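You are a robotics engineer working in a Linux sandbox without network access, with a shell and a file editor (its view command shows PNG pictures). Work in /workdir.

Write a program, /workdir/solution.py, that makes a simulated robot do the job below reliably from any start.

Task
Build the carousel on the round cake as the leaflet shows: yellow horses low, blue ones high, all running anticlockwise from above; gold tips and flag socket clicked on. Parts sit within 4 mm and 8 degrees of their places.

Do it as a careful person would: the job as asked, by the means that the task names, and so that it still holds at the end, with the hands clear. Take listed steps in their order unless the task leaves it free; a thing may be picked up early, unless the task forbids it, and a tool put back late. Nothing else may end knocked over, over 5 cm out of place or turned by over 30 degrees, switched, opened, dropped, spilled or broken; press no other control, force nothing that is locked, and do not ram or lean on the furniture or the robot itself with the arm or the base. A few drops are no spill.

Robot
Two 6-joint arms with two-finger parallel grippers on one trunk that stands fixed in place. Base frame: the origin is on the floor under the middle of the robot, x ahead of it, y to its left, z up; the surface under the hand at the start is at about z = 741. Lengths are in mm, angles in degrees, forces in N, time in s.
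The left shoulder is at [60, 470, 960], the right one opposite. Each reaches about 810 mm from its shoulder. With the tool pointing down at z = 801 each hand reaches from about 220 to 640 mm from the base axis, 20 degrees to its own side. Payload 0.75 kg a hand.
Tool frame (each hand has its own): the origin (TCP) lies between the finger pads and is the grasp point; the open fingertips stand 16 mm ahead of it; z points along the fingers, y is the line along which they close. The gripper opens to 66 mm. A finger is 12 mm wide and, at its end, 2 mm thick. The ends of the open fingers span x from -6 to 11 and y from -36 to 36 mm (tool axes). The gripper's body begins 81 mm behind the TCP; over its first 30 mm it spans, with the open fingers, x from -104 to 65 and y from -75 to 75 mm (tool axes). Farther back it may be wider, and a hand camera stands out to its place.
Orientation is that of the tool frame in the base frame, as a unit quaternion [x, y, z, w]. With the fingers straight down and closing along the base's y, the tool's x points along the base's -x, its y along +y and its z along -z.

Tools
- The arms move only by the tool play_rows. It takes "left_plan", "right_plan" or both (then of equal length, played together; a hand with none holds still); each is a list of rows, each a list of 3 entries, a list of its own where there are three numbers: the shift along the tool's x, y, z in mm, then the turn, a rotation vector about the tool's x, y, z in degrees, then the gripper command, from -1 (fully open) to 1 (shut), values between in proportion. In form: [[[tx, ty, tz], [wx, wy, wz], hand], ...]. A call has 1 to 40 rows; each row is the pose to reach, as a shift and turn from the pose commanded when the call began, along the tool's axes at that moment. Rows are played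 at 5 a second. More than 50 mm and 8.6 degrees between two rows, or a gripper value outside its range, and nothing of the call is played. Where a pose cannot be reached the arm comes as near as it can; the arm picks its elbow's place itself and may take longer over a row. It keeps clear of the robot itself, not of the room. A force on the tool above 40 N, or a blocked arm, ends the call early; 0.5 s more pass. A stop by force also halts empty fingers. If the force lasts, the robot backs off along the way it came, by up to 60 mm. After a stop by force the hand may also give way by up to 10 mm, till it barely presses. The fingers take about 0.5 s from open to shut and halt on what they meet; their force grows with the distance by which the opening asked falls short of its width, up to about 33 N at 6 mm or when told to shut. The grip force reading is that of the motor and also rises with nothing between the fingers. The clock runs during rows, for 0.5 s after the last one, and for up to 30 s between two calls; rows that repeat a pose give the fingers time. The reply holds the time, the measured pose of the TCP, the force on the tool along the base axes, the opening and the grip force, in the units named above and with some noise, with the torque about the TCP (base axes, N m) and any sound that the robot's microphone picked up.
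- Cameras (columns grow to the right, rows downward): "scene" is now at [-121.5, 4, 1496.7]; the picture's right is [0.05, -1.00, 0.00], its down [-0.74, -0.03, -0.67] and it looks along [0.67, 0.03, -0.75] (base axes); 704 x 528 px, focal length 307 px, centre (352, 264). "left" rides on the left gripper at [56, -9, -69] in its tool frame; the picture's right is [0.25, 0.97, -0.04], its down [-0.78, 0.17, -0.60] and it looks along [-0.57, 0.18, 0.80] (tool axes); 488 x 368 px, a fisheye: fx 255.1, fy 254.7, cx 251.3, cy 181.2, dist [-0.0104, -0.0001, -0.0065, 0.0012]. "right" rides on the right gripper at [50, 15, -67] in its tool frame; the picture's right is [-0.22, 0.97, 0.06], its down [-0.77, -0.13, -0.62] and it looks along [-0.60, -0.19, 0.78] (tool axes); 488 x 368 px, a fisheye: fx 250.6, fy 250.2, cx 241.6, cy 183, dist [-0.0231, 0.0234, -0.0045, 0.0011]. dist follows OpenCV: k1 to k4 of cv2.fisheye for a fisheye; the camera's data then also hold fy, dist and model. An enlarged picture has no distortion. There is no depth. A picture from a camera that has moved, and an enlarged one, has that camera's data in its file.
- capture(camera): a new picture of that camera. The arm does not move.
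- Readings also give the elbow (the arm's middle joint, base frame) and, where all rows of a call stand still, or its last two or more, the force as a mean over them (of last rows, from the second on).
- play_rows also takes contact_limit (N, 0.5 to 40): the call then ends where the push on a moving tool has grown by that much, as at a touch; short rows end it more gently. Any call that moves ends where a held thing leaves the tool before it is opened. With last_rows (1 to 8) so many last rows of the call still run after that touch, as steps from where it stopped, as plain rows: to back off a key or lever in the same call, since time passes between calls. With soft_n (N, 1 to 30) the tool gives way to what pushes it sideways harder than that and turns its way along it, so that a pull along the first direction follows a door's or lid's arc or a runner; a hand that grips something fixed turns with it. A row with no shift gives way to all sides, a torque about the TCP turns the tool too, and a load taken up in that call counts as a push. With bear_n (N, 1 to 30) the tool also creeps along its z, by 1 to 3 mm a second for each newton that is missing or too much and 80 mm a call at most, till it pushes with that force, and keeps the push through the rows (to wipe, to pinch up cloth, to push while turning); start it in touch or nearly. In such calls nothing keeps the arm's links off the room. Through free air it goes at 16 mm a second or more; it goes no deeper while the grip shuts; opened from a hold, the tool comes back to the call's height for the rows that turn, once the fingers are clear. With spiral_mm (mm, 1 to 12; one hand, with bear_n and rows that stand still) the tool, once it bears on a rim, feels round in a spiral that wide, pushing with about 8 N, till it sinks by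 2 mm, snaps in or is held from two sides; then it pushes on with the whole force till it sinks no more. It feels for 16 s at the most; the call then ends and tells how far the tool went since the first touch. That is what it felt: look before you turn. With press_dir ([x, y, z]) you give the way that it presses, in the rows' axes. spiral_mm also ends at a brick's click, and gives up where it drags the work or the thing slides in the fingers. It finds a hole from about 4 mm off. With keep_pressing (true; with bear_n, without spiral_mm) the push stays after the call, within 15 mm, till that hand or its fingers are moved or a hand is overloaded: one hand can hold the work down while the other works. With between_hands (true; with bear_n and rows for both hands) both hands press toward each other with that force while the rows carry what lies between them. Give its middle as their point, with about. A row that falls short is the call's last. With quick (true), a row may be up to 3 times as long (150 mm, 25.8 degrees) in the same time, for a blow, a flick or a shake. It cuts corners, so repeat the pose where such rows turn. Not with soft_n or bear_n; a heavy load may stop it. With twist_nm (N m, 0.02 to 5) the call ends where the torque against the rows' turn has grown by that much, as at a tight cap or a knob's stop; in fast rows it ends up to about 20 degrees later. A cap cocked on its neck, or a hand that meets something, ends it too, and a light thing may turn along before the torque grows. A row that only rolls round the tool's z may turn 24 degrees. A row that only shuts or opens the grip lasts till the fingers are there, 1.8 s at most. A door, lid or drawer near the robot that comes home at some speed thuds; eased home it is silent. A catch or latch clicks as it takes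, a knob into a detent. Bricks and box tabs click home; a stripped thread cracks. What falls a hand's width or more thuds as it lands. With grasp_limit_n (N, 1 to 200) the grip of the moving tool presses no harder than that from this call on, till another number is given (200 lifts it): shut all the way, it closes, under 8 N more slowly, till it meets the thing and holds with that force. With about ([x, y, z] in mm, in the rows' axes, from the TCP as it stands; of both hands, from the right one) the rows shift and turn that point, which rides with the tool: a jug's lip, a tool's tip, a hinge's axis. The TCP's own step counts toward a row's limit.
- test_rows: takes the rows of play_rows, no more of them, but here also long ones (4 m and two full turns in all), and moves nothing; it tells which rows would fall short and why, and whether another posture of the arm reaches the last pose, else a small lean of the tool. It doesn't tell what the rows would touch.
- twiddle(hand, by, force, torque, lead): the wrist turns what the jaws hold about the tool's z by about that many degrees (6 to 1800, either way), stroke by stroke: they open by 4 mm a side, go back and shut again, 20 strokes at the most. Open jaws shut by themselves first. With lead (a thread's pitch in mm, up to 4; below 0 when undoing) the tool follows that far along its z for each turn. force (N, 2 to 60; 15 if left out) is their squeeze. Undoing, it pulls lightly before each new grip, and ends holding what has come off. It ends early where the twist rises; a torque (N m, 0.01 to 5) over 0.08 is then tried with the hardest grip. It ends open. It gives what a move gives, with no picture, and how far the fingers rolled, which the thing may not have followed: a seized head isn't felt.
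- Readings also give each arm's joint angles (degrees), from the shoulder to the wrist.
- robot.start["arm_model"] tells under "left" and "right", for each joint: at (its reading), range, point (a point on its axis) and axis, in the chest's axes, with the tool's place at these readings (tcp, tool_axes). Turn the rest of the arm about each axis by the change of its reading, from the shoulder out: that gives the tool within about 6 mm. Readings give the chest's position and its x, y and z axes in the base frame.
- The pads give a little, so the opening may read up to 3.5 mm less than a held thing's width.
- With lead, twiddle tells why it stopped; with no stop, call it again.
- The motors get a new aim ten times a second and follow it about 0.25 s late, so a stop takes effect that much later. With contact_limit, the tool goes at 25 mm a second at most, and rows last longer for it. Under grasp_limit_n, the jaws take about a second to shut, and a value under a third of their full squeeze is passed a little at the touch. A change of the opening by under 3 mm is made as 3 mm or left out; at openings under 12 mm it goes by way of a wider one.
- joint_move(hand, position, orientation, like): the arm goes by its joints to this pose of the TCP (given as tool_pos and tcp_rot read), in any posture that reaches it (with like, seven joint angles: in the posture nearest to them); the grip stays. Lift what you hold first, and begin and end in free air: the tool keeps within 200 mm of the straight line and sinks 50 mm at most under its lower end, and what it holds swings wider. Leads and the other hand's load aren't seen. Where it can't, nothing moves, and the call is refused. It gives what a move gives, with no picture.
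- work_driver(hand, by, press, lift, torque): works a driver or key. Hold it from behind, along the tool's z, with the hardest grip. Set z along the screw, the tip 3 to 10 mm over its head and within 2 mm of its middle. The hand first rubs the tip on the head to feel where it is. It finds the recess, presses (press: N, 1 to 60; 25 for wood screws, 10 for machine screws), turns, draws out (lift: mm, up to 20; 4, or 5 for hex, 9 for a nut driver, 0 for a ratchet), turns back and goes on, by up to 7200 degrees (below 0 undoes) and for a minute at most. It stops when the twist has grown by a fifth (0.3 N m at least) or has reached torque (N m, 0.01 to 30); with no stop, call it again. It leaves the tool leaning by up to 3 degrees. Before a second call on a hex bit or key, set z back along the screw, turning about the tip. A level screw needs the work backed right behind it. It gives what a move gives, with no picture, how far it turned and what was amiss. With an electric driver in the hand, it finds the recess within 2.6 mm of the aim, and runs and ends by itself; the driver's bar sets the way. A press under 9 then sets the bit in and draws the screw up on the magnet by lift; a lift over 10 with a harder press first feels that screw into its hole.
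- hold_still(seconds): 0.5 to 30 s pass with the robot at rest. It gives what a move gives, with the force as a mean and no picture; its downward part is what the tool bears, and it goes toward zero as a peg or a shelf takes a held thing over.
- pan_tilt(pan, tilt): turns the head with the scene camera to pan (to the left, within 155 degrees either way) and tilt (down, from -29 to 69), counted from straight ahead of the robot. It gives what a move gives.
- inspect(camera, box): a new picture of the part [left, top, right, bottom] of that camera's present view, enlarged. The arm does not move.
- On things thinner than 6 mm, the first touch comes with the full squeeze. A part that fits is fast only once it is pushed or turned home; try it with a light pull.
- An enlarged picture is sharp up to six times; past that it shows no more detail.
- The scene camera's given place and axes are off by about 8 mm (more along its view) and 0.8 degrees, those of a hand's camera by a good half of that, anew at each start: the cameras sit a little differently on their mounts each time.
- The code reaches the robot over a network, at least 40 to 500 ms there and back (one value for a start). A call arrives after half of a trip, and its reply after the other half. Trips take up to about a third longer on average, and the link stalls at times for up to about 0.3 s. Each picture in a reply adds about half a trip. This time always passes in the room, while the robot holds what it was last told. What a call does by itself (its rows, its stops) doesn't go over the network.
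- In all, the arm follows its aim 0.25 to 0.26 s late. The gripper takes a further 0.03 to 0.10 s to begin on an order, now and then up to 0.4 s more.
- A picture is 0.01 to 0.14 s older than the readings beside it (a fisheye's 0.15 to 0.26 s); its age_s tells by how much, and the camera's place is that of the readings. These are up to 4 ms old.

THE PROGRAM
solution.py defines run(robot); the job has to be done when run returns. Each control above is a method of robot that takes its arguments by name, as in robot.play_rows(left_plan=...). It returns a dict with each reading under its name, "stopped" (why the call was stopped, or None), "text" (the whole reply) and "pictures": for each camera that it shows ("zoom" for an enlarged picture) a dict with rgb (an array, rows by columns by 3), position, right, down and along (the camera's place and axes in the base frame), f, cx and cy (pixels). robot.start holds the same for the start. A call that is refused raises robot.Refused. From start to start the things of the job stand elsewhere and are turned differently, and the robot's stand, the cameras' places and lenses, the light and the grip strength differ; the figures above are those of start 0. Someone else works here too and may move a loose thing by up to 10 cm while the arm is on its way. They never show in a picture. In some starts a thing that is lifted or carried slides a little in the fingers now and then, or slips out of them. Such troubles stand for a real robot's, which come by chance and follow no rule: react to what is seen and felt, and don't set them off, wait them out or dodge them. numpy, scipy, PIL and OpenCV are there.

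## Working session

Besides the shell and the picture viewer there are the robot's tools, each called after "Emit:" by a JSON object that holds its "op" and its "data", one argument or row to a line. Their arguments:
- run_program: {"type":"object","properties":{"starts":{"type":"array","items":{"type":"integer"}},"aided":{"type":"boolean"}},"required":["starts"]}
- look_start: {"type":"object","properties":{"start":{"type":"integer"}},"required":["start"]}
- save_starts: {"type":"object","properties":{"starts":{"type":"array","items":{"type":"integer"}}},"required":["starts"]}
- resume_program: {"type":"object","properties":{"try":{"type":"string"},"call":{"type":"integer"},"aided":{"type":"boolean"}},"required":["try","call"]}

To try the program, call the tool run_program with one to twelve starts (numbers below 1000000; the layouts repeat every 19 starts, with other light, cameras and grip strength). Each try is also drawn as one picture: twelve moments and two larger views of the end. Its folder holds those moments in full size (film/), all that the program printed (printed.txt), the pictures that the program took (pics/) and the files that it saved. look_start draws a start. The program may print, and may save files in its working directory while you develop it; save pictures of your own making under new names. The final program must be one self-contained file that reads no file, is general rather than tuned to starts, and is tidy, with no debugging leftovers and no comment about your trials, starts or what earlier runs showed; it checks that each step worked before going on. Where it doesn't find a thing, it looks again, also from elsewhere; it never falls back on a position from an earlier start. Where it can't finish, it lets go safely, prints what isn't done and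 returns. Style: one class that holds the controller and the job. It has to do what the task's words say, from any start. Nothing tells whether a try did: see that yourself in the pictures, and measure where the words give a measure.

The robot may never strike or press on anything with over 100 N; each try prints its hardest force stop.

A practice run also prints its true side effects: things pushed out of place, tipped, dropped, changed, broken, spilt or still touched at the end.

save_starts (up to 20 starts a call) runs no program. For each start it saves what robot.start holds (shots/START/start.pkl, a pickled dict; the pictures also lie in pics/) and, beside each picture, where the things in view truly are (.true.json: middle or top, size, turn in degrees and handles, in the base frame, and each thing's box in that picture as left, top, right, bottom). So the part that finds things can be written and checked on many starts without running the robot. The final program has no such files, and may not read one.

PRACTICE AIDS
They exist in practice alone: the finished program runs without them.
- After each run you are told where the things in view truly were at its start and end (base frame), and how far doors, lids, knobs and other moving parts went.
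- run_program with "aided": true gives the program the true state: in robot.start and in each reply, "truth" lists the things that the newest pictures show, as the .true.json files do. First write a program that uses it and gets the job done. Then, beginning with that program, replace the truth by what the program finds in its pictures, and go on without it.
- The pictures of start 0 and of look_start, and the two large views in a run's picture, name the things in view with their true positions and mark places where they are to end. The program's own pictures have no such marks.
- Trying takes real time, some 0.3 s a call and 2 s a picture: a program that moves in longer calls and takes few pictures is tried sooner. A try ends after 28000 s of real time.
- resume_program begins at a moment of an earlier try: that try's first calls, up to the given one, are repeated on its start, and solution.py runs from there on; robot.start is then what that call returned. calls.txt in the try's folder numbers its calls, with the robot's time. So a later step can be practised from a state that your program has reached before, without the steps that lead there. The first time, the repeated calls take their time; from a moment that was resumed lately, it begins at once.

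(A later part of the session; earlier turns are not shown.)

```bash
cd /workdir; cat src/m_ctl.py src/n_travel.py
```

```text
class Carousel:
    """The controller of both arms, and the job."""

    def __init__(self, robot):
        self.robot, self.troubles = robot, (RuntimeError, ValueError, robot.Refused)
        self.arms = [Record(hand=hand, flaws=np.zeros(len(FLAW_SPREAD)), trim=np.zeros(6), friction=0.9 * FRICTION,
                            bias=np.zeros(6), grip=-1.0, held=None, grasp=None, hold=None) for hand in HANDS]
        self.lenses = dict(robot.start["pictures"])
        self.balance = dict.fromkeys(self.lenses, 1.0)
        self.scale, self.clicked, self.setbacks, self.last_hold = 1.02, False, 0, Record(cost=0)
        self.parts, self.lost, self.seats = [], [], []
        self.take_readings(robot.start)
        for arm in self.arms:
            arm.mount = inv(arm.T) @ camera_pose(self.lenses[arm.hand])

    # ------------------------------------------------------------ moving

    def take_readings(self, reply):
        """Notes where the arms are; the joint angles are sharpened with the reading of the tool's pose."""
        self.reply = reply
        self.clicked |= any(sound in str(reply.get("heard")) for sound in ("snap", "click"))
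        weights = np.repeat([1 / 0.3, 1 / 0.07], 3)
        for arm in self.arms:
            q = np.delete(reply[f"{arm.hand}_joint angles"], 2) * JOINT_SIGN[arm.hand]
            T = pose(Rotation.from_quat(reply[f"{arm.hand}_tcp_rot"]).as_matrix(), reply[f"{arm.hand}_tool_pos"])
            J = jacobian(arm.hand, q) * weights[:, None]
            arm.q = q + np.linalg.solve(J.T @ J + np.eye(6) / 0.035 ** 2, J.T @ (weights * difference(T, tool_pose(arm.hand, q))))
            arm.T = nudged(true_pose(arm.hand, arm.q, arm.flaws), arm.bias)
            arm.opening = reply[f"{arm.hand}_grip_width"]
            if arm.held:
                arm.held.T = arm.T @ arm.grasp

    @staticmethod
    def reading_for(arm, T):
        """The joint readings at which the tool truly has the pose T."""
        q = joints_for(arm.hand, T) - arm.flaws[:6]
        for _ in range(3):
            J = jacobian(arm.hand, q)
            q = q + np.linalg.solve(J.T @ J + 0.002 * np.eye(6), J.T @ difference(T, true_pose(arm.hand, q, arm.flaws)))
        return q

    def play(self, arm, commands, **options):
        """Plays joint commands as rows, dividing the long ones."""
        path = [arm.command]
        for command in commands:
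            lengths = [(jacobian(arm.hand, q) @ (command - path[-1])).reshape(2, 3) for q in np.linspace(path[-1], command, 5)]
            path.extend(np.linspace(path[-1], command, int((norm(lengths, axis=2) / [36, 6.5]).max()) + 2)[1:])
        for first in range(1, len(path), 40):
            batch = path[first:first + 40]
            back = inv(tool_pose(arm.hand, arm.command))
            steps = [difference(back @ tool_pose(arm.hand, q), np.eye(4)) for q in batch]
            rows = [[step[:3].tolist(), step[3:].tolist(), arm.grip] for step in steps]
            self.take_readings(self.robot.play_rows(**{f"{arm.hand}_plan": rows}, **options))
            arm.command = arm.q if self.reply["stopped"] else batch[-1]
            if arm.held and (arm.opening < arm.least_opening or "left the tool" in str(self.reply["stopped"])):
                part, arm.held = arm.held, None
                self.lose(part)
                self.open_to(arm, arm.hold.width + 10)
                raise RuntimeError(f"the {part.kind} slipped out of the fingers")
            require(not self.reply["stopped"], self.reply["stopped"])

    @staticmethod
    def command_for(arm, q, direction):
        """The command that brings the joints to q against their sag and their friction; the shoulder's grows with its load."""
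        droop = sag(arm.hand, q)
        return q - droop + arm.trim + arm.friction * direction * [1, 0.26 + 0.64 * abs(droop[1]), 1, 1, 1, 1]

    def glide(self, arm, postures):
        """Runs through the postures without stopping."""
        commands = [self.command_for(arm, goal, np.clip((goal - q) / 0.1, -1, 1)) for q, goal in zip([arm.q, *postures], postures)]
        self.play(arm, commands + 2 * commands[-1:])

    def step(self, arm, T, learn=True, stride=6.0):
        """A straight move to the pose T. What is left over teaches the controller the joints' sag and friction."""
        way = difference(T, arm.T)
        count = max(2, int(max(norm(way[:3]) / stride, norm(way[3:]) / 3)) + 1)
        postures = [arm.q] + [self.reading_for(arm, nudged(nudged(arm.T, way * k / count), -arm.bias)) for k in range(1, count + 1)]
        commands = []
        for k, q in enumerate(postures[1:]):
            direction = np.clip((q - postures[max(k - 5, 0)]) / [0.05, 0.08, 0.14, 0.14, 0.14, 0.2], -1, 1)
            commands.append(self.command_for(arm, q, direction))
        self.play(arm, commands + 2 * commands[-1:])
        if learn:
            short = np.clip(postures[-1] - arm.q, -0.5, 0.5)
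            arm.trim = np.clip(arm.trim + 0.2 * short, -0.6, 0.6)
            arm.friction = np.clip(arm.friction + 0.08 * short * direction, 0.5 * FRICTION, 1.5 * FRICTION)

    def press(self, arm):
        """Pushes straight down, harder and harder until something clicks, and lets up again."""
        start, J, across = arm.q, jacobian(arm.hand, arm.q)[:3], np.zeros(2)
        for force in range(6, 34, 3):
            drift = J[:2] @ (arm.q - start)
            if self.clicked or norm(drift) > 8 or norm(self.reply[f"{arm.hand}_contact_force"]) > 35:
                break
            across = np.clip(across - 0.8 * drift, -5, 5)
            command = start - sag(arm.hand, start) + np.degrees([*across, -force] @ J) / 1000 / STIFFNESS
            self.play(arm, [(arm.command + command) / 2] + [command] * 3)
        self.play(arm, np.linspace(arm.command, arm.q - sag(arm.hand, arm.q), 5))

    def park(self, arm):
        T = tool_pose(arm.hand, PARKED)
        self.take_readings(self.robot.joint_move(
            hand=arm.hand, position=T[:3, 3].tolist(), orientation=Rotation.from_matrix(T[:3, :3]).as_quat().tolist(),
            like=np.insert(PARKED * JOINT_SIGN[arm.hand], 2, 0).tolist()))
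        arm.command = PARKED

    def open_to(self, arm, opening, **options):
        before, arm.grip = arm.grip, float(np.clip(1 - opening / 33, -1, 1))
        if arm.grip != before:
            self.play(arm, [arm.command] * 4, **options)

    # ------------------------------------------------------------ cameras

    def camera(self, arm):
        return arm.T @ arm.mount if arm else self.scene_camera

    def shoot(self, arm, points, border):
        """An enlarged view of the points and so many mm around them, by an arm's camera or (None) the head's."""
        name, T = arm.hand if arm else "scene", self.camera(arm)
        lens = self.lenses[name]
        X = apply(inv(T), np.reshape(points, (-1, 3)))
        off_axis = np.arctan2(norm(X[:, :2], axis=1), X[:, 2])
        X, off_axis = X[off_axis < 1], off_axis[off_axis < 1]
        if len(X) == 0:
            return None
        pixels = [lens["cx"], lens["cy"]] + lens["f"] * unit(X[:, :2]) * (off_axis if arm else np.tan(off_axis))[:, None]
        pad = lens["f"] * border / norm(X, axis=1, keepdims=True)
        size, aspect = np.array(lens["rgb"].shape[1::-1]), np.array([1, 1] if arm else [4 / 3, 1])
        low, high = np.clip([(pixels - pad).min(0), (pixels + pad).max(0)], 0, size)
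        half = aspect * np.clip(((high - low) / aspect).max(), size[0] / aspect[0] / 6, size[1] - 2) / 2
        middle = np.clip((low + high) / 2, half + 0.5, size - half - 0.5)
        picture = self.robot.inspect(camera=name, box=np.r_[middle - half, middle + half].tolist())["pictures"]["zoom"]
        return make_view(picture, T, self.balance[name])

    def observe(self, eyes, bodies, freedoms, points, border):
        """Fits the bodies to new pictures of the points, and learns from them where the hands are.

        Gives the quality of each body's outline in each picture."""
        views = [self.shoot(eye, points, border) for eye in eyes]
        hands = [self.hand_body(arm) for arm in self.arms]
        freedoms = freedoms + [freedom([view], view.T, 0.3, 0) for eye, view in zip(eyes, views) if view and not eye]
        for arm, hand in zip(self.arms, hands):
            riders = [arm.held] + [view for eye, view in zip(eyes, views) if eye is arm]
            freedoms.append(freedom([hand, *filter(None, riders)], arm.T, 1.0, 0.25))
        pairs = [(view, body) for body in bodies for view in views if view]
        traces = fit_outlines(pairs, freedoms, [self.cake, *self.boards, *self.pegs, *self.parts, *hands])
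        for arm, hand in zip(self.arms, hands):
            arm.T, arm.bias = hand.T, difference(hand.T, true_pose(arm.hand, arm.q, arm.flaws))
            if arm.held:
                arm.grasp = inv(arm.T) @ arm.held.T
        for trace in traces:
            # A pole looks the same all along, so its end has to fit as well.
            end = trace.weights[trace.points[:, 2] < 2.5]
            if trace.body.pieces is self.shapes["pole"] and len(end) > 2:
                trace.quality = min(trace.quality, end.mean() + 0.1)
        qualities = iter(trace.quality for trace in traces)
        return np.array([[next(qualities) if view else 0.0 for view in views] for _ in bodies])

    @staticmethod
    def looking(arm, target, azimuth, dip, distance, roll=0):
        """The tool pose from which the hand's camera sees the target clear of the fingers."""
        along = circle(np.cos(np.radians(dip)), -np.sin(np.radians(dip)), azimuth)
        axes = frame(along, -UP) @ turn("z", roll) @ frame([-0.35, 0, 0.94], [1, 0, 0]).T
        return shift(*target - distance * along) @ axes @ shift(*-arm.mount[:3, 3])

    # ------------------------------------------------------------ calibration

    def search_cake(self):
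        """Tries the greenest spots on the table until one shows the cake's holes."""
        wide = make_view(self.robot.capture(camera="scene")["pictures"]["scene"], self.scene_camera)
        places = patch(330, 6) + [520, 0, 812]
        green = -band_mean(sample(wide.tones[..., 0], project(wide, places)), -6, 95, 6)
        peaks = green == ndimage.maximum_filter(green, 21)
        for place in places[peaks][np.argsort(-green[peaks])][:4]:
            for border in (150, 190):
                sight = sight_cake(self.shoot(None, place - 10 * UP, border), shift(*place), self.scale)
                if sight:
                    return sight
        return None

    def set_balance(self, name, sight):
        """White balance from the cake's mint, where that is not overexposed."""
        near_side = bearing(apply(inv(sight.cake), sight.view.T[:3, 3])) + np.linspace(-50, 50, 60)
        mint = np.r_[circle(np.array([[30], [45], [78]]), 0.0, np.arange(0, 360, 6)), [circle(97, -46, near_side)]]
        rgb = sample(sight.view.rgb, project(sight.view, apply(sight.cake, mint * self.scale)))
        brightest = rgb.max(2)
        tones = np.median(tones_of(rgb[brightest <= max(250, np.percentile(brightest, 10))]), 0)
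        self.balance[name] = self.balance[name] * np.exp([-0.26 - tones[0], 0, -0.02 - tones[1]])

    def sight_fingers(self, arm, opening):
        self.open_to(arm, opening)
        view = self.shoot(arm, apply(arm.T, [(2, -opening / 2, 8), (2, opening / 2, 8)]), 22)
        return view, Record(T=np.eye(4), pieces=finger_shape(arm.opening))

    @staticmethod
    def find_mount(arm, pairs):
        """Fits the camera's place on the hand to the fingers: each view makes a guess, and the fingertips in all views judge it."""
        views = [view for view, _ in pairs]

        def fitted(some, start, mm):
            for view in views:
                view.T = start
            fit_outlines(some, [freedom(views, start, mm, 0.15)], [])
            traces = [trace_outline(view, fingers, [], [], False) for view, fingers in pairs]
            tips = np.concatenate([trace.weights[trace.points[:, 2] > -5] for trace in traces] + [[0]])
            return Record(mount=views[0].T, quality=tips.mean())

        guess = max((fitted([pair], arm.mount, mm) for pair, mm in product(pairs, (3, 6))), key=lambda fit: fit.quality)
        best = fitted(pairs, guess.mount, 0.2)
        require(best.quality > 0.6, f"the {arm.hand} camera does not see the fingers")
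        arm.mount = best.mount

    def solve_calibration(self, sights):
        """Finds the cake's pose and size, the head camera's pose and the arms' flaws that explain all sights."""
        count = len(FLAW_SPREAD)
        spread = np.r_[50, 50, 50, 10, 0.025, 6, 6, 6, 0.6, 0.6, 0.6, FLAW_SPREAD, FLAW_SPREAD]
        rough = shift(*sights[0].cake[:3, 3]) @ turn("z", bearing(sights[0].cake[:, 0]))

        def unpack(x):
            x = x * spread
            return (nudged(rough, np.r_[x[:3], 0, 0, x[3]]), 1.02 + x[4], nudged(sights[0].view.T, x[5:11]),
                    dict(zip(HANDS, x[11:].reshape(2, count))))

        def misfit(sight, state, play=0):
            cake, scale, head, flaws = state
            arm = sight.arm
            T = true_pose(arm.hand, sight.q + play, flaws[arm.hand]) @ arm.mount if arm else head
            return (project(sight.view, apply(cake, sight.points * scale), T) - sight.pixels).ravel()

        def misfits(x):
            state = unpack(x)
            return np.concatenate([W @ misfit(sight, state) for W, sight in zip(whiteners, sights)] + [x])

        first, whiteners = unpack(np.zeros(len(spread))), []
        for sight in sights:
            J = np.array([misfit(sight, first, play) - misfit(sight, first) for play in np.diag(JOINT_PLAY)])
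            whiteners.append(inv(np.linalg.cholesky(J.T @ J + 0.13 ** 2 * np.eye(J.shape[1]))))
        self.cake.T, self.scale, self.scene_camera, flaws = unpack(
            least_squares(misfits, np.zeros(len(spread)), loss="soft_l1", f_scale=3, ftol=1e-4).x)
        for arm in self.arms:
            arm.flaws = flaws[arm.hand]
        self.take_readings(self.reply)

    def calibrate(self):
        """Looks at the cake with the head and, from many postures, with each hand."""
        for arm in self.arms:
            self.park(arm)
        for pan, tilt in ((0, 50), (6, 46), (-6, 54)):
            self.robot.pan_tilt(pan=pan, tilt=tilt)
            self.scene_camera = camera_pose(self.robot.capture(camera="scene")["pictures"]["scene"])
            sights = [self.search_cake()]
            if sights[0]:
                break
        else:
            raise RuntimeError("the cake was not found")
        sights[0].arm = None
        self.set_balance("scene", sights[0])
        self.cake = Record(T=shift(*sights[0].cake[:3, 3]) @ turn("z", bearing(sights[0].cake[:, 0])))
        middle = self.cake.T[:3, 3]
        for arm, side in zip(self.arms, (-1, 1)):
            fingers, before = [], len(sights)
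            for swing, dip, distance, roll in CALIBRATION_VIEWS:
                T = self.looking(arm, middle, bearing(middle - SHOULDER[arm.hand]) + side * swing, dip, distance, side * roll)
                q = joints_for(arm.hand, T)
                if joint_room(q) < 0:
                    continue
                self.glide(arm, [q])
                fingers.append(self.sight_fingers(arm, (20, 66, 40)[len(fingers) % 3]))
                self.open_to(arm, 66)
                sight = sight_cake(self.shoot(arm, middle - 20 * UP, 145), self.cake.T, self.scale)
                if sight:
                    sight.arm, sight.q = arm, arm.q
                    sights.append(sight)
            require(len(sights) >= before + 4, f"the {arm.hand} camera does not see the cake")
            self.find_mount(arm, fingers)
            self.set_balance(arm.hand, sights[before])
            self.glide(arm, [PARKED])
        still_there = find_marks(self.shoot(None, middle - 10 * UP, 150), sights[0].cake, self.scale)[0]
        require(len(still_there) >= 0.7 * len(sights[0].points), "the cake was moved while it was measured")
        self.solve_calibration(sights)

    # ------------------------------------------------------------ travelling

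    @staticmethod
    def hand_body(arm):
        return Record(T=arm.T, pieces=finger_shape(arm.opening) + arm.palm)

    def finger_points(self, opening):
        one = self.finger_skin + [0, opening / 2, 0]
        return np.r_[one, one * [1, -1, 1]]

    def other(self, arm):
        return self.arms[arm is self.arms[0]]

    def space(self, left_out=(), for_fingers=False):
        """The maps of free space, leaving out what is held and the given parts. Fingers may come close to the ground."""
        things = without(self.parts + self.pegs, *left_out, *(arm.held for arm in self.arms))
        if for_fingers:
            return np.maximum(with_margins(height_map(things, 0)), self.ground[..., None] - 1.5)
        return with_margins(height_map(things, self.ground))

    def arm_points(self, arm, q):
        _, elbow, wrist, _ = links(arm.hand, q)
        return np.r_[apply(true_pose(arm.hand, q, arm.flaws), self.moving_points(arm)[::13]), np.linspace(elbow[:3, 3], wrist[:3, 3], 10)]

    def gap_between_arms(self, arm, q, other_q):
        return cdist(self.arm_points(arm, q), self.arm_points(self.other(arm), other_q)).min()

    def moving_points(self, arm):
        """The skin of the hand and of what it holds, in the tool's frame."""
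        points = np.r_[arm.palm_skin, self.finger_points(arm.opening)]
        return np.r_[points, apply(arm.grasp, self.skins[arm.held.kind])] if arm.held else points

    def route(self, arm, goal):
        """Postures that lead to the goal: up as far as needed, across, and down."""
        maps, points, other = self.space(), self.moving_points(arm), self.other(arm).q
        least_gap = min(ARM_GAP, self.gap_between_arms(arm, arm.q, other)) - 8

        def room(q):
            return clearance(maps, apply(true_pose(arm.hand, q, arm.flaws), points))

        def apart(q):
            return self.gap_between_arms(arm, q, other) > least_gap

        def ladder(q, slant):
            rungs, T = [q], tool_pose(arm.hand, q)
            direction = unit(UP + slant[0] * circle(-1, 0, q[0]) + slant[1] * circle(1, 0, q[0] + 90))
            for height in range(20, 300, 20):
                rung = joints_for(arm.hand, within_reach(arm.hand, shift(*height * direction) @ T))
                rung = np.clip(rung, np.minimum(JOINT_LOW, q), np.maximum(JOINT_HIGH, q))
                if abs(rung - rungs[-1]).max() > 30 or room(rung) < min(room(q), 6) or not apart(rung):
                    break
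                rungs.append(rung)
            return rungs

        for slant in [(0, 0), (1, 0), (0.5, 1), (0.5, -1), (4, 0)] if apart(goal) else []:
            up, down = ladder(arm.q, slant), ladder(goal, slant)
            choices = sorted(product(range(len(up)), range(len(down))), key=sum)
            for margin, by_way_of, (i, j) in product((13.5, 9), ([], [PARKED]), choices):
                corners = [up[i], *by_way_of, down[j]]
                way = np.concatenate([np.linspace(a, b, int(max(abs(b - a) / [1.2, 1.2, 1.5, 4, 4, 6])) + 2)
                                      for a, b in zip(corners, corners[1:])])
                if all(room(q) >= margin for q in [*corners, *way[::6], *way]) and all(map(apart, way[::2])):
                    return up[1:i + 1] + by_way_of + down[j::-1]
        return None

    def travel(self, arm, goal):
        arm.bias = np.zeros(6)
        way = self.route(arm, goal)
        require(way, f"the {arm.hand} arm found no free way")
        self.glide(arm, way)
        require(abs(arm.q - goal).max() < 4, f"the {arm.hand} arm did not arrive")

    def withdraw(self, arm):
        """Lifts the hand straight up until it is clear of everything."""
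        maps, points = self.space(), apply(arm.T, self.moving_points(arm))
        rise = 0
        while clearance(maps, points + rise * UP) < 9 and joint_room(joints_for(arm.hand, shift(z=rise + 5) @ arm.T)) > -3:
            rise += 5
        if rise:
            self.step(arm, shift(z=rise) @ arm.T, learn=False, stride=8)

    def clear_hands(self):
        """Takes both arms out of the work and out of the head's view."""
        for arm in self.arms:
            self.withdraw(arm)
        for arm in sorted(self.arms, key=lambda arm: self.route(arm, PARKED) is None):
            if arm.command is not PARKED:
                way = self.route(arm, PARKED)
                require(way, f"the {arm.hand} arm found no way back")
                arm.bias = np.zeros(6)
                self.glide(arm, way)
                self.park(arm)

    def build_models(self):
        self.shapes = {kind: resized(pieces, self.scale) for kind, pieces in SHAPES.items()}
        self.skins = {kind: skin(pieces, 4) for kind, pieces in self.shapes.items()}
        corners = {kind: np.concatenate([piece.points for piece in pieces]) for kind, pieces in self.shapes.items()}
        self.middles = {kind: (points.min(0) + points.max(0)) / 2 for kind, points in corners.items()}
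        self.holds = {kind: holds_of(kind, self.scale) for kind in KIT}
        self.finger_skin = skin(finger_shape(0)[1:], 5)
        for arm in self.arms:
            arm.palm = palm_shape(arm.mount)
            arm.palm_skin = skin(arm.palm, 8)
        self.cake.pieces = resized(CAKE_SHAPE, self.scale)
        self.table = self.cake.T[2, 3] - CAKE_HEIGHT * self.scale
        self.backdrop = Record(T=shift(*self.cake.T[:2, 3], self.table), pieces=BACKDROP_SHAPE)
```

```bash
cd /workdir; ls runs | tail -14; cat runs/042_*87*/notes.txt; cat dev/rep.sh dev/sv.sh dev/k25.py; cat dev/k33.py
```

```text
041_start77
041_start78
042_start79
042_start80
042_start81
042_start82
042_start83
042_start84
042_start85
042_start86
042_start87
042_start88
042_start89
042_start90
179 pole: the pole has slid in the fingers
201 lose pole [556. 229. 751.] survey
214 spot pole [524. 228. 774.] up 0.0 like 0.45 q 0.70 merit 0.81
214 search pole missing 0 cpu 2.4
344 pole: no hand can bring the pole to its place
347 pole: no hand can bring the pole to its place
350 pole: no hand can bring the pole to its place
353 pole: no hand can bring the pole to its place
356 pole: no hand can bring the pole to its place
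359 pole: no hand can bring the pole to its place
362 pole: no hand can bring the pole to its place
365 pole: no hand can bring the pole to its place
368 pole: no hand can bring the pole to its place
368 Giving up: the pole could not be fitted.
368 Not done: a pole is not fitted; a tall spacer is not fitted; a short spacer is not fitted; a short spacer is n
369 DONE 4 616.9
cd /workdir/runs; date
for d in $1_start*; do echo "--- $d"; cut -c1-110 $d/notes.txt | uniq -f1 | head -${2:-25}; [ -z "$3" ] || grep JUDGE $d/debug.txt | python -c "
import sys,re
for l in sys.stdin:
    o=[]
    for p in l.split('JUDGE')[1].split('|'):
        if not p.strip(): continue
        w=p.split(); d={x[0]:float(x[1:]) for x in w[1:]}
        if w[0] in('flag','cano','tip','sock') or d['t']>3 or abs(d.get('y',0))>3 or (d['r']>20 and abs(d['a'])>2): o.append(p.strip())
    print('   J',len(l.split('|')),' | '.join(o))"; done
python k25.py 0 > ../tmp/o0.txt 2>&1 & python k25.py 1 > ../tmp/o1.txt 2>&1; wait; cat ../tmp/o[01].txt | sed 's/array//g;s/np.float..//g' | cut -c1-170
python - <<'F'
import pickle,numpy as np
np.set_printoptions(precision=2,suppress=True)
S=sum((pickle.load(open(f'../tmp/sv{i}.pkl','rb')) for i in(0,1)),[])
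for k in dict.fromkeys(s[1] for s in S):
    d=[s for s in S if s[1]==k]; print('%-13s'%k,*[f'{n}{np.percentile([s[i] for s in d],[0,5,50])}' for n,i in(('like',2),('q',3),('merit',4))],'a',np.percentile([s[5][0] for s in d],[0,3,50,97,100]))
F
from w import *
import re
def head_views(run,c,n0,n1):
    Z=zooms(run); return [make_view(P(Z[z]),c.scene_camera,c.balance['scene']) for z in Z if n0<z<=n1 and norm(np.array(P(Z[z])['position'])-c.scene_camera[:3,3])<60]
runs=[r.split('/')[-1] for r in sorted(glob.glob('/workdir/runs/03[35]*')+glob.glob('/workdir/runs/04*'))][int(sys.argv[1])::2]
S=[]
for run in runs:
    if run in('033_start117','035_start62'): continue
    T=[];kind=None
    for l in open(rdir(run)+'/debug.txt'):
        m=re.match(r'== \d+ (.*) (left|right) cost',l)
        if m: kind=m[1]
        m=re.match(r'  p \d+ \[(.*?)\]',l)
        if m: T.append((kind,np.array(m[1].split(),float)))
    T+=[(p.kind,p.T[:3,3]) for p in state(run,states(run)[1]).parts if run!='041_start77']
    n=states(run)[0]; c=state(run,n); c.build_models(); [setattr(b,"quality",0.1) for b in c.boards]; vs=head_views(run,c,n,n+10)[1+run.startswith('042'):][:2]; it=iter(vs); c.shoot=lambda *a:next(it); t=time.time(); c.survey(); o=[]
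    wrong=[(p.kind,p.T[:2,3].round(),round(getattr(p,'merit',9),2)) for p in c.parts if not any(k==p.kind and norm(x[:2]-p.T[:2,3])<5 for k,x in T)]
    for p in c.parts:
        v=vs[int(p.T[1,3]<0)]
        if hasattr(p,'merit'): S.append((run,p.kind,p.likeness,p.quality,p.merit,np.median(v.tones[silhouette(v,p,lambda q:1)>0],0)))
    miss={k:c.missing(k) for k in KIT if c.missing(k)}
    if miss or wrong: print(run,miss,wrong)
pickle.dump(S,open(f'../tmp/sv{sys.argv[1]}.pkl','wb'))
import glob,re,numpy as np
for f in sorted(glob.glob('/workdir/runs/03[1-5]*/debug.txt')+glob.glob('/workdir/runs/04*/debug.txt')):
    o=[];last=np.zeros(6);kind=""
    for l in open(f):
        m=re.match(r'== \d+ (.*) (left|right) cost',l)
        if m: kind=m[1]; last=np.zeros(6)
        if l.startswith((' took','  j ')):
            g=[x for x in re.findall(r'\[(.*?)\]',l)]; g=np.array(g[0 if 'took' in l else -1].split(),float)
            if len(g)!=6: continue
            d=g-last; last=g; z=0 if 'took' in l else float(re.findall(r'\[(.*?)\]',l)[0].split()[2])
            if z>=0 and (np.linalg.norm(d[:3])>4.5 or abs(d[4])>5): o.append('%s@%s %s'%(kind,l.split()[1],d[[0,2,4]].round()))
    if o: print(f.split('/')[-2],*o,sep=' | ')
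```

```bash
cd /workdir; grep -n -A32 '^== 1[56]' runs/042_start87/debug.txt | cut -c1-200 | head -60; python dev/k33.py; cat dev/sm.py | head -20; cat src/a_geom.py | head -70
```

```text
17:== 152 pole left cost 1.8 tilt 50 at [544. 231. 752.] cpu 5.6
18-  p 155 [543.9 230.8 751.9] [-0.2  0.   0.1  0.   0.   0. ] [1.]
19-  p 159 [542.4 230.1 751.9] [-0.1  0.1  0.6  0.  -0.  -0. ] [1.]
20- took 164 1.1 [ 1.1  1.3 -1.4  0.5  0.8 -0.1] [0.98]
21-  j 172 [  2.9 -10.3  19.3] [-4.7  7.2] [1. 1. 1. 0. 1. 1.] [ 5.2  0.9 -6.8 -0.2 -7.3 -0.5] g0.3
22-pole: the pole has slid in the fingers
23- took 180 1.1 [ 7.1  0.6 -7.1 -0.4 -8.2 -0.8] [1.]
24- took 189 1.0 [ 7.5  0.5 -7.6 -0.4 -8.  -1. ] [0.82]
25- took 191 1.0 [ 7.7  0.4 -8.  -0.6 -8.4 -1.1] [1.]
26-  down 196 [567. 230. 923.]
27-  vb 1.03 1.01
28-lose pole [556. 229. 751.] survey
29- survey 201 {'pole': 1} cpu 1.8
30-spot pole [524. 228. 774.] up 0.0 like 0.45 q 0.70 merit 0.81
31-  cand pole [666. 221. 774.] up 0.0 like 0.45 q 0.70 merit 0.81
32-  cand pole [528. 228. 774.] up 0.0 like 0.44 q 0.68 merit 0.77
33-  cand pole [669. 221. 774.] up 0.0 like 0.44 q 0.68 merit 0.77
34-search pole missing 0 cpu 2.4
35-== 214 pole left cost 1.8 tilt 55 at [541. 344. 752.] cpu 8.5
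36-  p 217 [541.8 344.1 752. ] [-0.3 -0.2 -0.1 -0.   0.1 -0. ] [0.99]
37-  p 221 [542.1 344.4 752. ] [-0.6 -0.3 -0.1 -0.1  0.1 -0. ] [1.]
38- took 225 4.5 [ 1.1  0.2  0.2  0.2 -0.2 -0.2] [0.99]
39-  j 232 [-1.1 -3.2 14.1] [-0.7  0.8] [1.  1.  0.9 0.  1.  1. ] [ 1.6  0.2 -0.1  0.  -0.8 -0.1] g0.3
40-  j 240 [ 0.9 -0.5  5.7] [-0.4  0.6] [1.  1.  0.9 0.  1.  1. ] [ 1.5  0.2 -0.1 -0.  -0.8 -0.1] g0.2
41-  j 244 [-0.7 -0.1  3.9] [-0.2  0.4] [1.  1.  0.9 0.  1.  1. ] [ 1.9  0.2  0.2 -0.  -0.7 -0.1] g0.2
42-  j 248 [ 0.4  0.1 -7.1] [-0.4  0.1] [1.  1.  0.9 0.  1.  1. ] [ 1.8  0.2  0.3 -0.1 -0.6 -0.1] g0.2
43-  end 254 [ 0.1  0.  -0.6  0.1 -0.5 -0. ] [1. 1.] ([460.0, -128.0, 854.0], 1, -91.0, [783.0, 925.0])
44-CHECKPOINT pole 254 436.4
45-  vb 1.03 1.0
46-== 262 pole left cost 1.5 tilt 44 at [543. 288. 752.] cpu 7.1
47-  p 265 [543.2 287.5 751.9] [-0.4 -0.1  0.2 -0.   0.1 -0. ] [0.99]
48-  p 269 [543.4 287.5 752. ] [-0.6  0.  -0.1 -0.   0.1 -0. ] [1.]
49- took 273 4.1 [-0.5  0.  -0.2 -0.2 -0.7  0.5] [1.]
031_start105 | tip@1136 [ 1. -1.  6.] | socket@1172 [ 3. -4. -3.]
031_start43 | pole@247 [ 0.  0. -5.] | pole@338 [ 0. -0.  6.] | tall spacer@406 [ 1. -5. -0.] | yellow horse@574 [1. 1. 7.] | canopy@1219 [-1.  1. -7.]
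031_start45 | pole@170 [-1.  1.  5.]
031_start46 | short spacer@439 [-0.  1.  6.]
032_start50 | short spacer@473 [0. 1. 7.] | short spacer@477 [ 0. -1. -7.]
032_start51 | short spacer@427 [-1.  4.  9.]
032_start52 | blue horse@802 [ 3.  4. -1.]
033_start105 | socket@973 [ 1. -5. -4.]
033_start40 | yellow horse@511 [ 4.  7. 15.]
033_start55 | pole@285 [ 1. -2. -8.]
034_start117 | pole@225 [ 1.  1. -6.]
035_start103 | tall spacer@382 [ 1. -5. -2.]
035_start124 | pole@208 [ -0.  12. -10.] | pole@216 [ -8. -17.  10.] | pole@224 [-3.  1.  7.] | pole@230 [0. 2. 9.] | pole@238 [ 0.  2. 12.] | pole@253 [ 1.  1. 10.] | pole@259 [2. 2. 8.]
035_start58 | canopy@748 [3. 3. 0.]
035_start62 | pole@297 [-0.  0.  5.]
040_start43 | pole@222 [0. 2. 5.] | pole@262 [1. 2. 5.] | tip@841 [-0.  2.  7.]
040_start62 | yellow horse@574 [ 1. -0. 12.] | yellow horse@582 [-1. -3.  9.]
040_start64 | blue horse@593 [ 0.  0. -5.]
040_start67 | socket@1015 [ 1. -7. -3.]
041_start63 | short spacer@432 [-0.  2.  5.]
041_start72 | yellow horse@516 [ 8.  7. 13.] | yellow horse@521 [ 3. -1.  6.]
041_start73 | tall spacer@330 [-2.  5.  1.]
041_start77 | canopy@756 [ 4.  7. -0.]
041_start78 | flag@993 [-1. -0.  6.]
042_start81 | yellow horse@499 [ 0.  1. -7.] | yellow horse@570 [  2.  -2. -18.] | yellow horse@576 [-0.  2. -8.]
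042_start87 | pole@172 [ 4. -5. -8.]
042_start88 | blue horse@642 [ 1. -0.  6.] | tip@934 [ 1. -1.  6.]
# several runs: sm.py scale cols run:calls ...
from w import *
ims=[]
for a in sys.argv[3:]:
    run,sel=a.split(':')
    for k in fits(run,eval('['+sel+']')):
        vs,pairs,fr,ot,kw=refit(k); tr=fit_outlines(pairs,fr,ot,**kw); print(run,k['n'],[(getattr(t.body,'kind','?'),t.count,round(float(t.quality),2)) for t in tr])
        for v in vs:
            im=np.ascontiguousarray(upright(v,draw(v,tr))); im=cv2.resize(im,(488,488*im.shape[0]//im.shape[1])); cv2.putText(im,f"{run} {k['n']}",(5,20),0,.7,(255,0,255),2); ims.append(im)
grid(ims,cols=int(sys.argv[2]),scale=float(sys.argv[1]))
"""Builds the carousel on the cake with two soft arms, guided by their cameras."""
from itertools import product
from types import SimpleNamespace as Record

import cv2
import numpy as np
from numpy.linalg import inv, norm
from scipy import ndimage
from scipy.optimize import least_squares, linear_sum_assignment
from scipy.spatial import ConvexHull
from scipy.spatial.distance import cdist
from scipy.spatial.transform import Rotation


def require(condition, trouble):
    if not condition:
        raise RuntimeError(trouble)


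def without(things, *left_out):
    return [thing for thing in things if not any(thing is other for other in left_out)]


# ---------------------------------------------------------------- poses (4 x 4; mm, degrees)

UP = np.array([0.0, 0.0, 1.0])


def pose(axes=np.eye(3), place=(0, 0, 0)):
    T = np.eye(4)
    T[:3, :3], T[:3, 3] = axes, place
    return T


def shift(x=0.0, y=0.0, z=0.0):
    return pose(place=(x, y, z))


def turn(axis, angle):
    i, j = {"x": (1, 2), "y": (2, 0), "z": (0, 1)}[axis]
    c, s = np.cos(np.radians(angle)), np.sin(np.radians(angle))
    T = np.eye(4)
    T[i, i], T[i, j], T[j, i], T[j, j] = c, -s, s, c
    return T


def apply(T, points):
    return np.asarray(points, float) @ T[:3, :3].T + T[:3, 3]


def nudged(T, step):
    """T shifted by step[:3] and turned about its own origin by step[3:], in the outer frame."""
    return pose(Rotation.from_rotvec(step[3:], degrees=True).as_matrix() @ T[:3, :3], T[:3, 3] + step[:3])


def difference(A, B):
    """The step that nudges B onto A."""
    return np.r_[A[:3, 3] - B[:3, 3], Rotation.from_matrix(A[:3, :3] @ B[:3, :3].T).as_rotvec(degrees=True)]


def unit(v):
    return v / (norm(v, axis=-1, keepdims=True) + 1e-12)


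def frame(z, x):
    """The rotation whose z axis is z and whose x axis is nearest to x."""
    z = unit(np.asarray(z, float))
    y = unit(np.cross(z, x))
    return pose(np.column_stack([np.cross(y, z), y, z]))
```

```bash
cd /workdir; cat src/d_fit.py; python - <<'F'
import cv2,glob,numpy as np
L=[cv2.resize(cv2.imread(f),(440,330)) for f in sorted(glob.glob('runs/042_*/leaflet.png'))]
cv2.imwrite('tmp/a.png',np.vstack([np.hstack(L[i:i+4]) for i in (0,4,8)]))
F
```

```text
# ---------------------------------------------------------------- fitting shapes to the outlines in pictures

# Hue (the bearing of the first two tones), its spread, and the saturations at which a colour begins and is certain.
HUES = {"gold": (-72, 25, 0.1, 0.9), "yellow": (-83, 9, 0.2, 0.9), "orange": (-42, 22, 0.15, 0.9), "wood": (-62, 6, 0.08, 0.4),
        "red": (-4, 17, 0.3, 0.9), "pink": (27, 12, 0.08, 0.45), "purple": (59, 13, 0.15, 0.55), "blue": (144, 12, 0.1, 0.45)}
NEAREST_SIGHT = 25


def share_of(colour, tones):
    """From 0 to 1: how surely these tones are of that colour."""
    hue, spread, begins, certain = HUES[colour]
    c, s = np.cos(np.radians(hue)), np.sin(np.radians(hue))
    along, across = c * tones[..., 0] + s * tones[..., 1], c * tones[..., 1] - s * tones[..., 0]
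    tint = along - 2.5 * np.maximum(abs(across) - 0.08 - np.radians(spread) * along, 0)
    if colour == "pink":  # Glaring light bleaches it.
        tint = tint * np.interp(tones[..., 2], (5.35, 5.52), (1, 3))
    return np.clip((tint - begins) / (certain - begins), 0, 1)


def crossed(piece, eye, points, margin, beyond):
    """Which lines from the eye to the points (or on past them) run through the piece, grown by the margin."""
    height = piece.planes[:, :3] @ eye + piece.planes[:, 3] - margin
    slope = (points - eye) @ piece.planes[:, :3].T + 1e-9
    t = -height / slope
    enters, leaves = np.where(slope < 0, t, 0).max(1), np.where(slope > 0, t, np.inf).min(1)
    return np.maximum(enters, NEAREST_SIGHT / norm(points - eye, axis=1)) < np.minimum(leaves, np.inf if beyond else 1)


def hidden(eye, points, bodies, margin=0.7):
    covered = np.zeros(len(points), bool)
    for body in bodies:
        back = inv(body.T)
        for piece in body.pieces:
            if piece.planes is not None:
                covered |= crossed(piece, apply(back, eye), apply(back, points), margin, False)
    return covered


def outline(view, body, others):
    """The visible points of a body's outline (in its own frame), their outward normals and their colours."""
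    eye = apply(inv(body.T), view.T[:3, 3])
    spacing = np.clip(0.6 * view.f / norm(eye), 2.5, 6)
    found = []
    for piece in body.pieces:
        corners = project(view, apply(body.T, piece.points))
        loop = cv2.convexHull(corners.astype(np.float32), returnPoints=False)[:, 0]
        sides = corners[np.roll(loop, -1)] - corners[loop]
        ends = np.r_[0, np.cumsum(norm(sides, axis=1) + 1e-6)]
        side, t = np.divmod(np.interp(np.arange(0, ends[-1], spacing), ends, np.arange(len(ends))), 1)
        side = side.astype(int)
        points = piece.points[loop[side]] * (1 - t[:, None]) + piece.points[np.roll(loop, -1)[side]] * t[:, None]
        seen = in_picture(view, project(view, apply(body.T, points)), 4)
        is_bore = piece.planes is None
        if is_bore:
            seen &= unit(eye - points)[:, 2] > 0.2
        for other in body.pieces:
            if other is not piece and other.planes is not None:
                seen[seen] = ~crossed(other, eye, points[seen], -0.7 if is_bore else 0.3, not is_bore)
        found.append((points[seen], unit(sides[side[seen], ::-1] * [1, -1]), np.full(seen.sum(), piece.colour)))
    points, normals, colours = (np.concatenate(column) for column in zip(*found))
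    places = apply(body.T, points)
    # The body's foot shows against what it stands on.
    places[:, 2] = np.maximum(places[:, 2], min(apply(body.T, piece.points)[:, 2].min() for piece in body.pieces) + 1.5)
    seen = ~hidden(view.T[:3, 3], places, without(others, body))
    return points[seen], normals[seen], colours[seen]


def edge_scores(view, pixels, normals, colours, reach, depths):
    """Along each normal, from -reach to reach: how much each pixel looks like the edge, and the bare gradient.

    The colours are compared at so many pixels from the edge, on either side."""
    lines = pixels[:, None] + np.arange(-reach - 10, reach + 11)[:, None] * normals[:, None]
    rgb = np.mean([sample(view.rgb, lines + k * normals[:, None, ::-1] * [1, -1]) for k in (-1.2, 0, 1.2)], 0)
    gradient = norm(np.gradient(rgb, axis=1) / ndimage.maximum_filter1d(rgb, 9, axis=1), axis=2)[:, 10:-10]
    tones = tones_of(ndimage.uniform_filter1d(rgb, 3, axis=1))
    fits = np.zeros_like(gradient)
    for colour, depth in product(set(colours), depths):
        mine = colours == colour
        a, b = tones[mine, 10 - depth:-10 - depth], tones[mine, 10 + depth:depth - 10]
        if colour in ("dark", "glossy"):
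            fit = np.maximum((b[..., 2] - a[..., 2]) / 0.3, 0.7 * (colour == "glossy"))
        elif colour in HUES:
            fit = (share_of(colour, a) - share_of(colour, b)) / 0.25
        else:
            fit = np.clip(2 - norm(a[..., :2], axis=2) / 0.25, 0, 1) * np.clip(0.8 + a[..., 2] - b[..., 2], 0.75, 1)
            if colour == "striped":
                fit = np.maximum(fit, (share_of("pink", a) - share_of("pink", b)) / 0.25)
        fits[mine] = np.maximum(fits[mine], np.clip(fit, 0, 1) if depth == depths[0] else np.clip(fit, 0.22, 0.6))
    return fits * gradient ** 2 / (gradient ** 2 + 0.06 ** 2), gradient


def freedom(things, pivot, mm, degrees):
    """The things may be off, all together, by about so much along and about the pivot's axes."""
    return Record(things=things, pivot=pivot, spread=np.r_[np.broadcast_to(mm, 3), np.broadcast_to(degrees, 3)])


def sensitivity(trace, freedoms):
    """How many pixels each outline point moves outward for one spread of each freedom."""
    view = trace.view
    world = apply(trace.body.T, trace.points)
    X = apply(inv(view.T), world)
    pull = np.c_[trace.normals, -np.sum(trace.normals * X[:, :2], 1) / X[:, 2]] * view.f / X[:, 2:] @ view.T[:3, :3].T
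    columns = []
    for free in freedoms:
        sign = any(thing is trace.body for thing in free.things) - any(thing is view for thing in free.things)
        axes = free.pivot[:3, :3]
        columns.append(sign * free.spread * np.c_[pull @ axes, np.radians(np.cross(world - free.pivot[:3, 3], pull)) @ axes])
    return np.hstack(columns)


def best_displacement(scores, J):
    """Searches, coarse to fine, for the motion of the outline that lays it best on the scored edges."""
    rng = np.random.default_rng(0)
    U, size, _ = np.linalg.svd(J, full_matrices=False)
    # The few points that alone tell of a motion, like the end of a rod, are heard more often.
    leverage = U ** 2 @ (size > 5) + 1 / len(U)
    chosen = np.searchsorted(np.cumsum(leverage), (np.arange(160) + 0.5) / 160 * leverage.sum())
    modes, scores = (U * size)[chosen, :6], scores[chosen]
    reach, rows = scores.shape[1] // 2, np.arange(len(scores))

    def costs(tries, blur):
        """A short outline fits by chance in many places, so it is held nearer to where it is expected."""
        field = ndimage.gaussian_filter1d(ndimage.maximum_filter1d(scores, 2 * int(blur) + 1, axis=1), blur, axis=1)
        field[:, [0, -1]] = 0
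        columns = np.clip(np.rint(tries @ modes.T).astype(int) + reach, 0, 2 * reach)
        return max(0.004, 0.3 / len(J)) * np.sum(tries ** 2, 1) - field[rows, columns].mean(1)

    def search(spread, counts):
        best, root = np.zeros(6), spread * np.eye(6)
        for count in counts:
            tries = best + np.r_[np.zeros((1, 6)), rng.standard_normal((count, 6))] @ root.T
            elite = tries[np.argsort(costs(tries, max(0.8, 0.22 * np.sqrt(np.mean(np.sum((modes @ root) ** 2, 1))))))[:30]]
            best, root = elite[0], np.linalg.cholesky(1.3 * np.cov(elite.T) + 1e-6 * np.eye(6))
        return best

    finds = np.array([search(1.3, (3000, 1500, 800, 500, 400, 400)), search(0.5, (600, 400, 400))])
    return (U * size)[:, :6] @ finds[costs(finds, 1.0).argmin()]


def trace_outline(view, body, others, freedoms, search):
    """Pairs a body's outline with the edges of a picture: near by, or after a search through its freedoms."""
    points, normals, colours = outline(view, body, others)
    trace = Record(view=view, body=body, points=points, normals=normals, count=len(points), weights=np.zeros(len(points)), quality=0.0)
    if len(points) < 12:
        return trace
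    pixels = project(view, apply(body.T, points))
    pixels_per_mm = view.f / np.mean(apply(inv(view.T) @ body.T, points)[:, 2])
    trace.noise = np.hypot(0.35, 0.08 * pixels_per_mm)
    window = 1.2 + 1.5 * trace.noise
    J = sensitivity(trace, freedoms) if search else np.zeros((1, 1))
    reach = int(min(3 * norm(J, axis=1).max() + 2 * window + 2, 160))
    scores, gradient = edge_scores(view, pixels, normals, colours, reach, [2] + [depth for depth in (5, 9) if depth < 1.5 * pixels_per_mm])
    expected = best_displacement(scores, J) if search else np.zeros(len(points))
    scores = scores * (gradient == ndimage.maximum_filter1d(gradient, 3, axis=1))
    scores = scores * np.exp(-0.5 * ((np.arange(-reach, reach + 1) - expected[:, None]) / window) ** 2)
    edge = np.clip(np.argmax(scores * np.sqrt(gradient), 1), 1, 2 * reach - 1)
    trace.weights = np.clip(scores[np.arange(len(edge)), edge] / 0.25 - 0.4, 0, 1)
    trace.levels = np.sum(pixels * normals, 1) + edge - reach + crest(gradient, edge)
    trace.quality = trace.weights.mean()
    return trace


def misfit_of(trace):
    return np.sum(project(trace.view, apply(trace.body.T, trace.points)) * trace.normals, 1) - trace.levels


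def fit_outlines(pairs, freedoms, others):
    """Moves bodies and views within their freedoms until the outlines of the (view, body) pairs lie on edges.

    Gives the traces, each with its quality from 0 to 1."""
    origins = [(thing, thing.T) for free in freedoms for thing in free.things]
    x = np.zeros(6 * len(freedoms))
    for search in (True, False, False):
        traces = [trace_outline(view, body, others, freedoms, search) for view, body in pairs]
        for tolerance in (100, 4, 2) if search else (2, 1.5):
            information, slope = np.eye(len(x)), x.copy()
            for trace in traces:
                if trace.quality > 0.4:
                    misfit, J = misfit_of(trace), sensitivity(trace, freedoms)
                    weights = trace.weights / (1 + (misfit / (tolerance * trace.noise)) ** 2)
                    weights = weights / trace.noise ** 2 / max(1, trace.count / 40)
                    # The whole outline may be seen a little too wide or too narrow.
                    weighted = J * weights[:, None] - np.outer(weights, weights @ J) / (weights.sum() + 2 / trace.noise ** 2)
                    information += weighted.T @ J
                    slope += weighted.T @ misfit
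            x -= np.linalg.solve(information, slope)
            for thing, T in origins:
                thing.T = T
            for free, step in zip(freedoms, x.reshape(-1, 6)):
                for thing in free.things:
                    thing.T = free.pivot @ nudged(np.eye(4), step * free.spread) @ inv(free.pivot) @ thing.T
    return traces


def silhouette(view, body, shade):
    """The body painted into an empty picture; shade(piece) gives each piece's value."""
    image = np.zeros(view.size[::-1], np.float32)
    for piece in body.pieces:
        corners = cv2.convexHull(np.float32(project(view, apply(body.T, piece.points))))
        cv2.fillConvexPoly(image, np.int32(np.clip(corners, -1e4, 1e4) * 8), float(shade(piece)), shift=3)
    return image


def best_overlay(view, share, body, colour, reach):
    """The shift in pixels at which the painted body is most like the map of a colour, and how like it is."""
    support = cv2.dilate(silhouette(view, body, lambda piece: 1), np.ones((9, 9), np.uint8))
    x, y, width, height = cv2.boundingRect(np.uint8(support))
    if min(width, height) < 10:
        return 0.0, np.zeros(2)
    painted = silhouette(view, body, lambda piece: {colour: 1, "striped": 0.4, "dark": 0.6}.get(piece.colour, 0))
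    weights = support[y:y + height, x:x + width] / support.sum()
    painted = painted[y:y + height, x:x + width] - np.sum(painted * support) / support.sum()
    window = np.pad(share, reach)[y:y + height + 2 * reach, x:x + width + 2 * reach]
    both, mean, square = (cv2.matchTemplate(a, b, cv2.TM_CCORR)
                          for a, b in ((window, weights * painted), (window, weights), (window ** 2, weights)))
    likeness = both / np.sqrt(np.sum(weights * painted ** 2) * (square - mean ** 2 + 0.02) + 1e-9)
    _, best, _, place = cv2.minMaxLoc(likeness)
    return best, np.array(place) - reach
```

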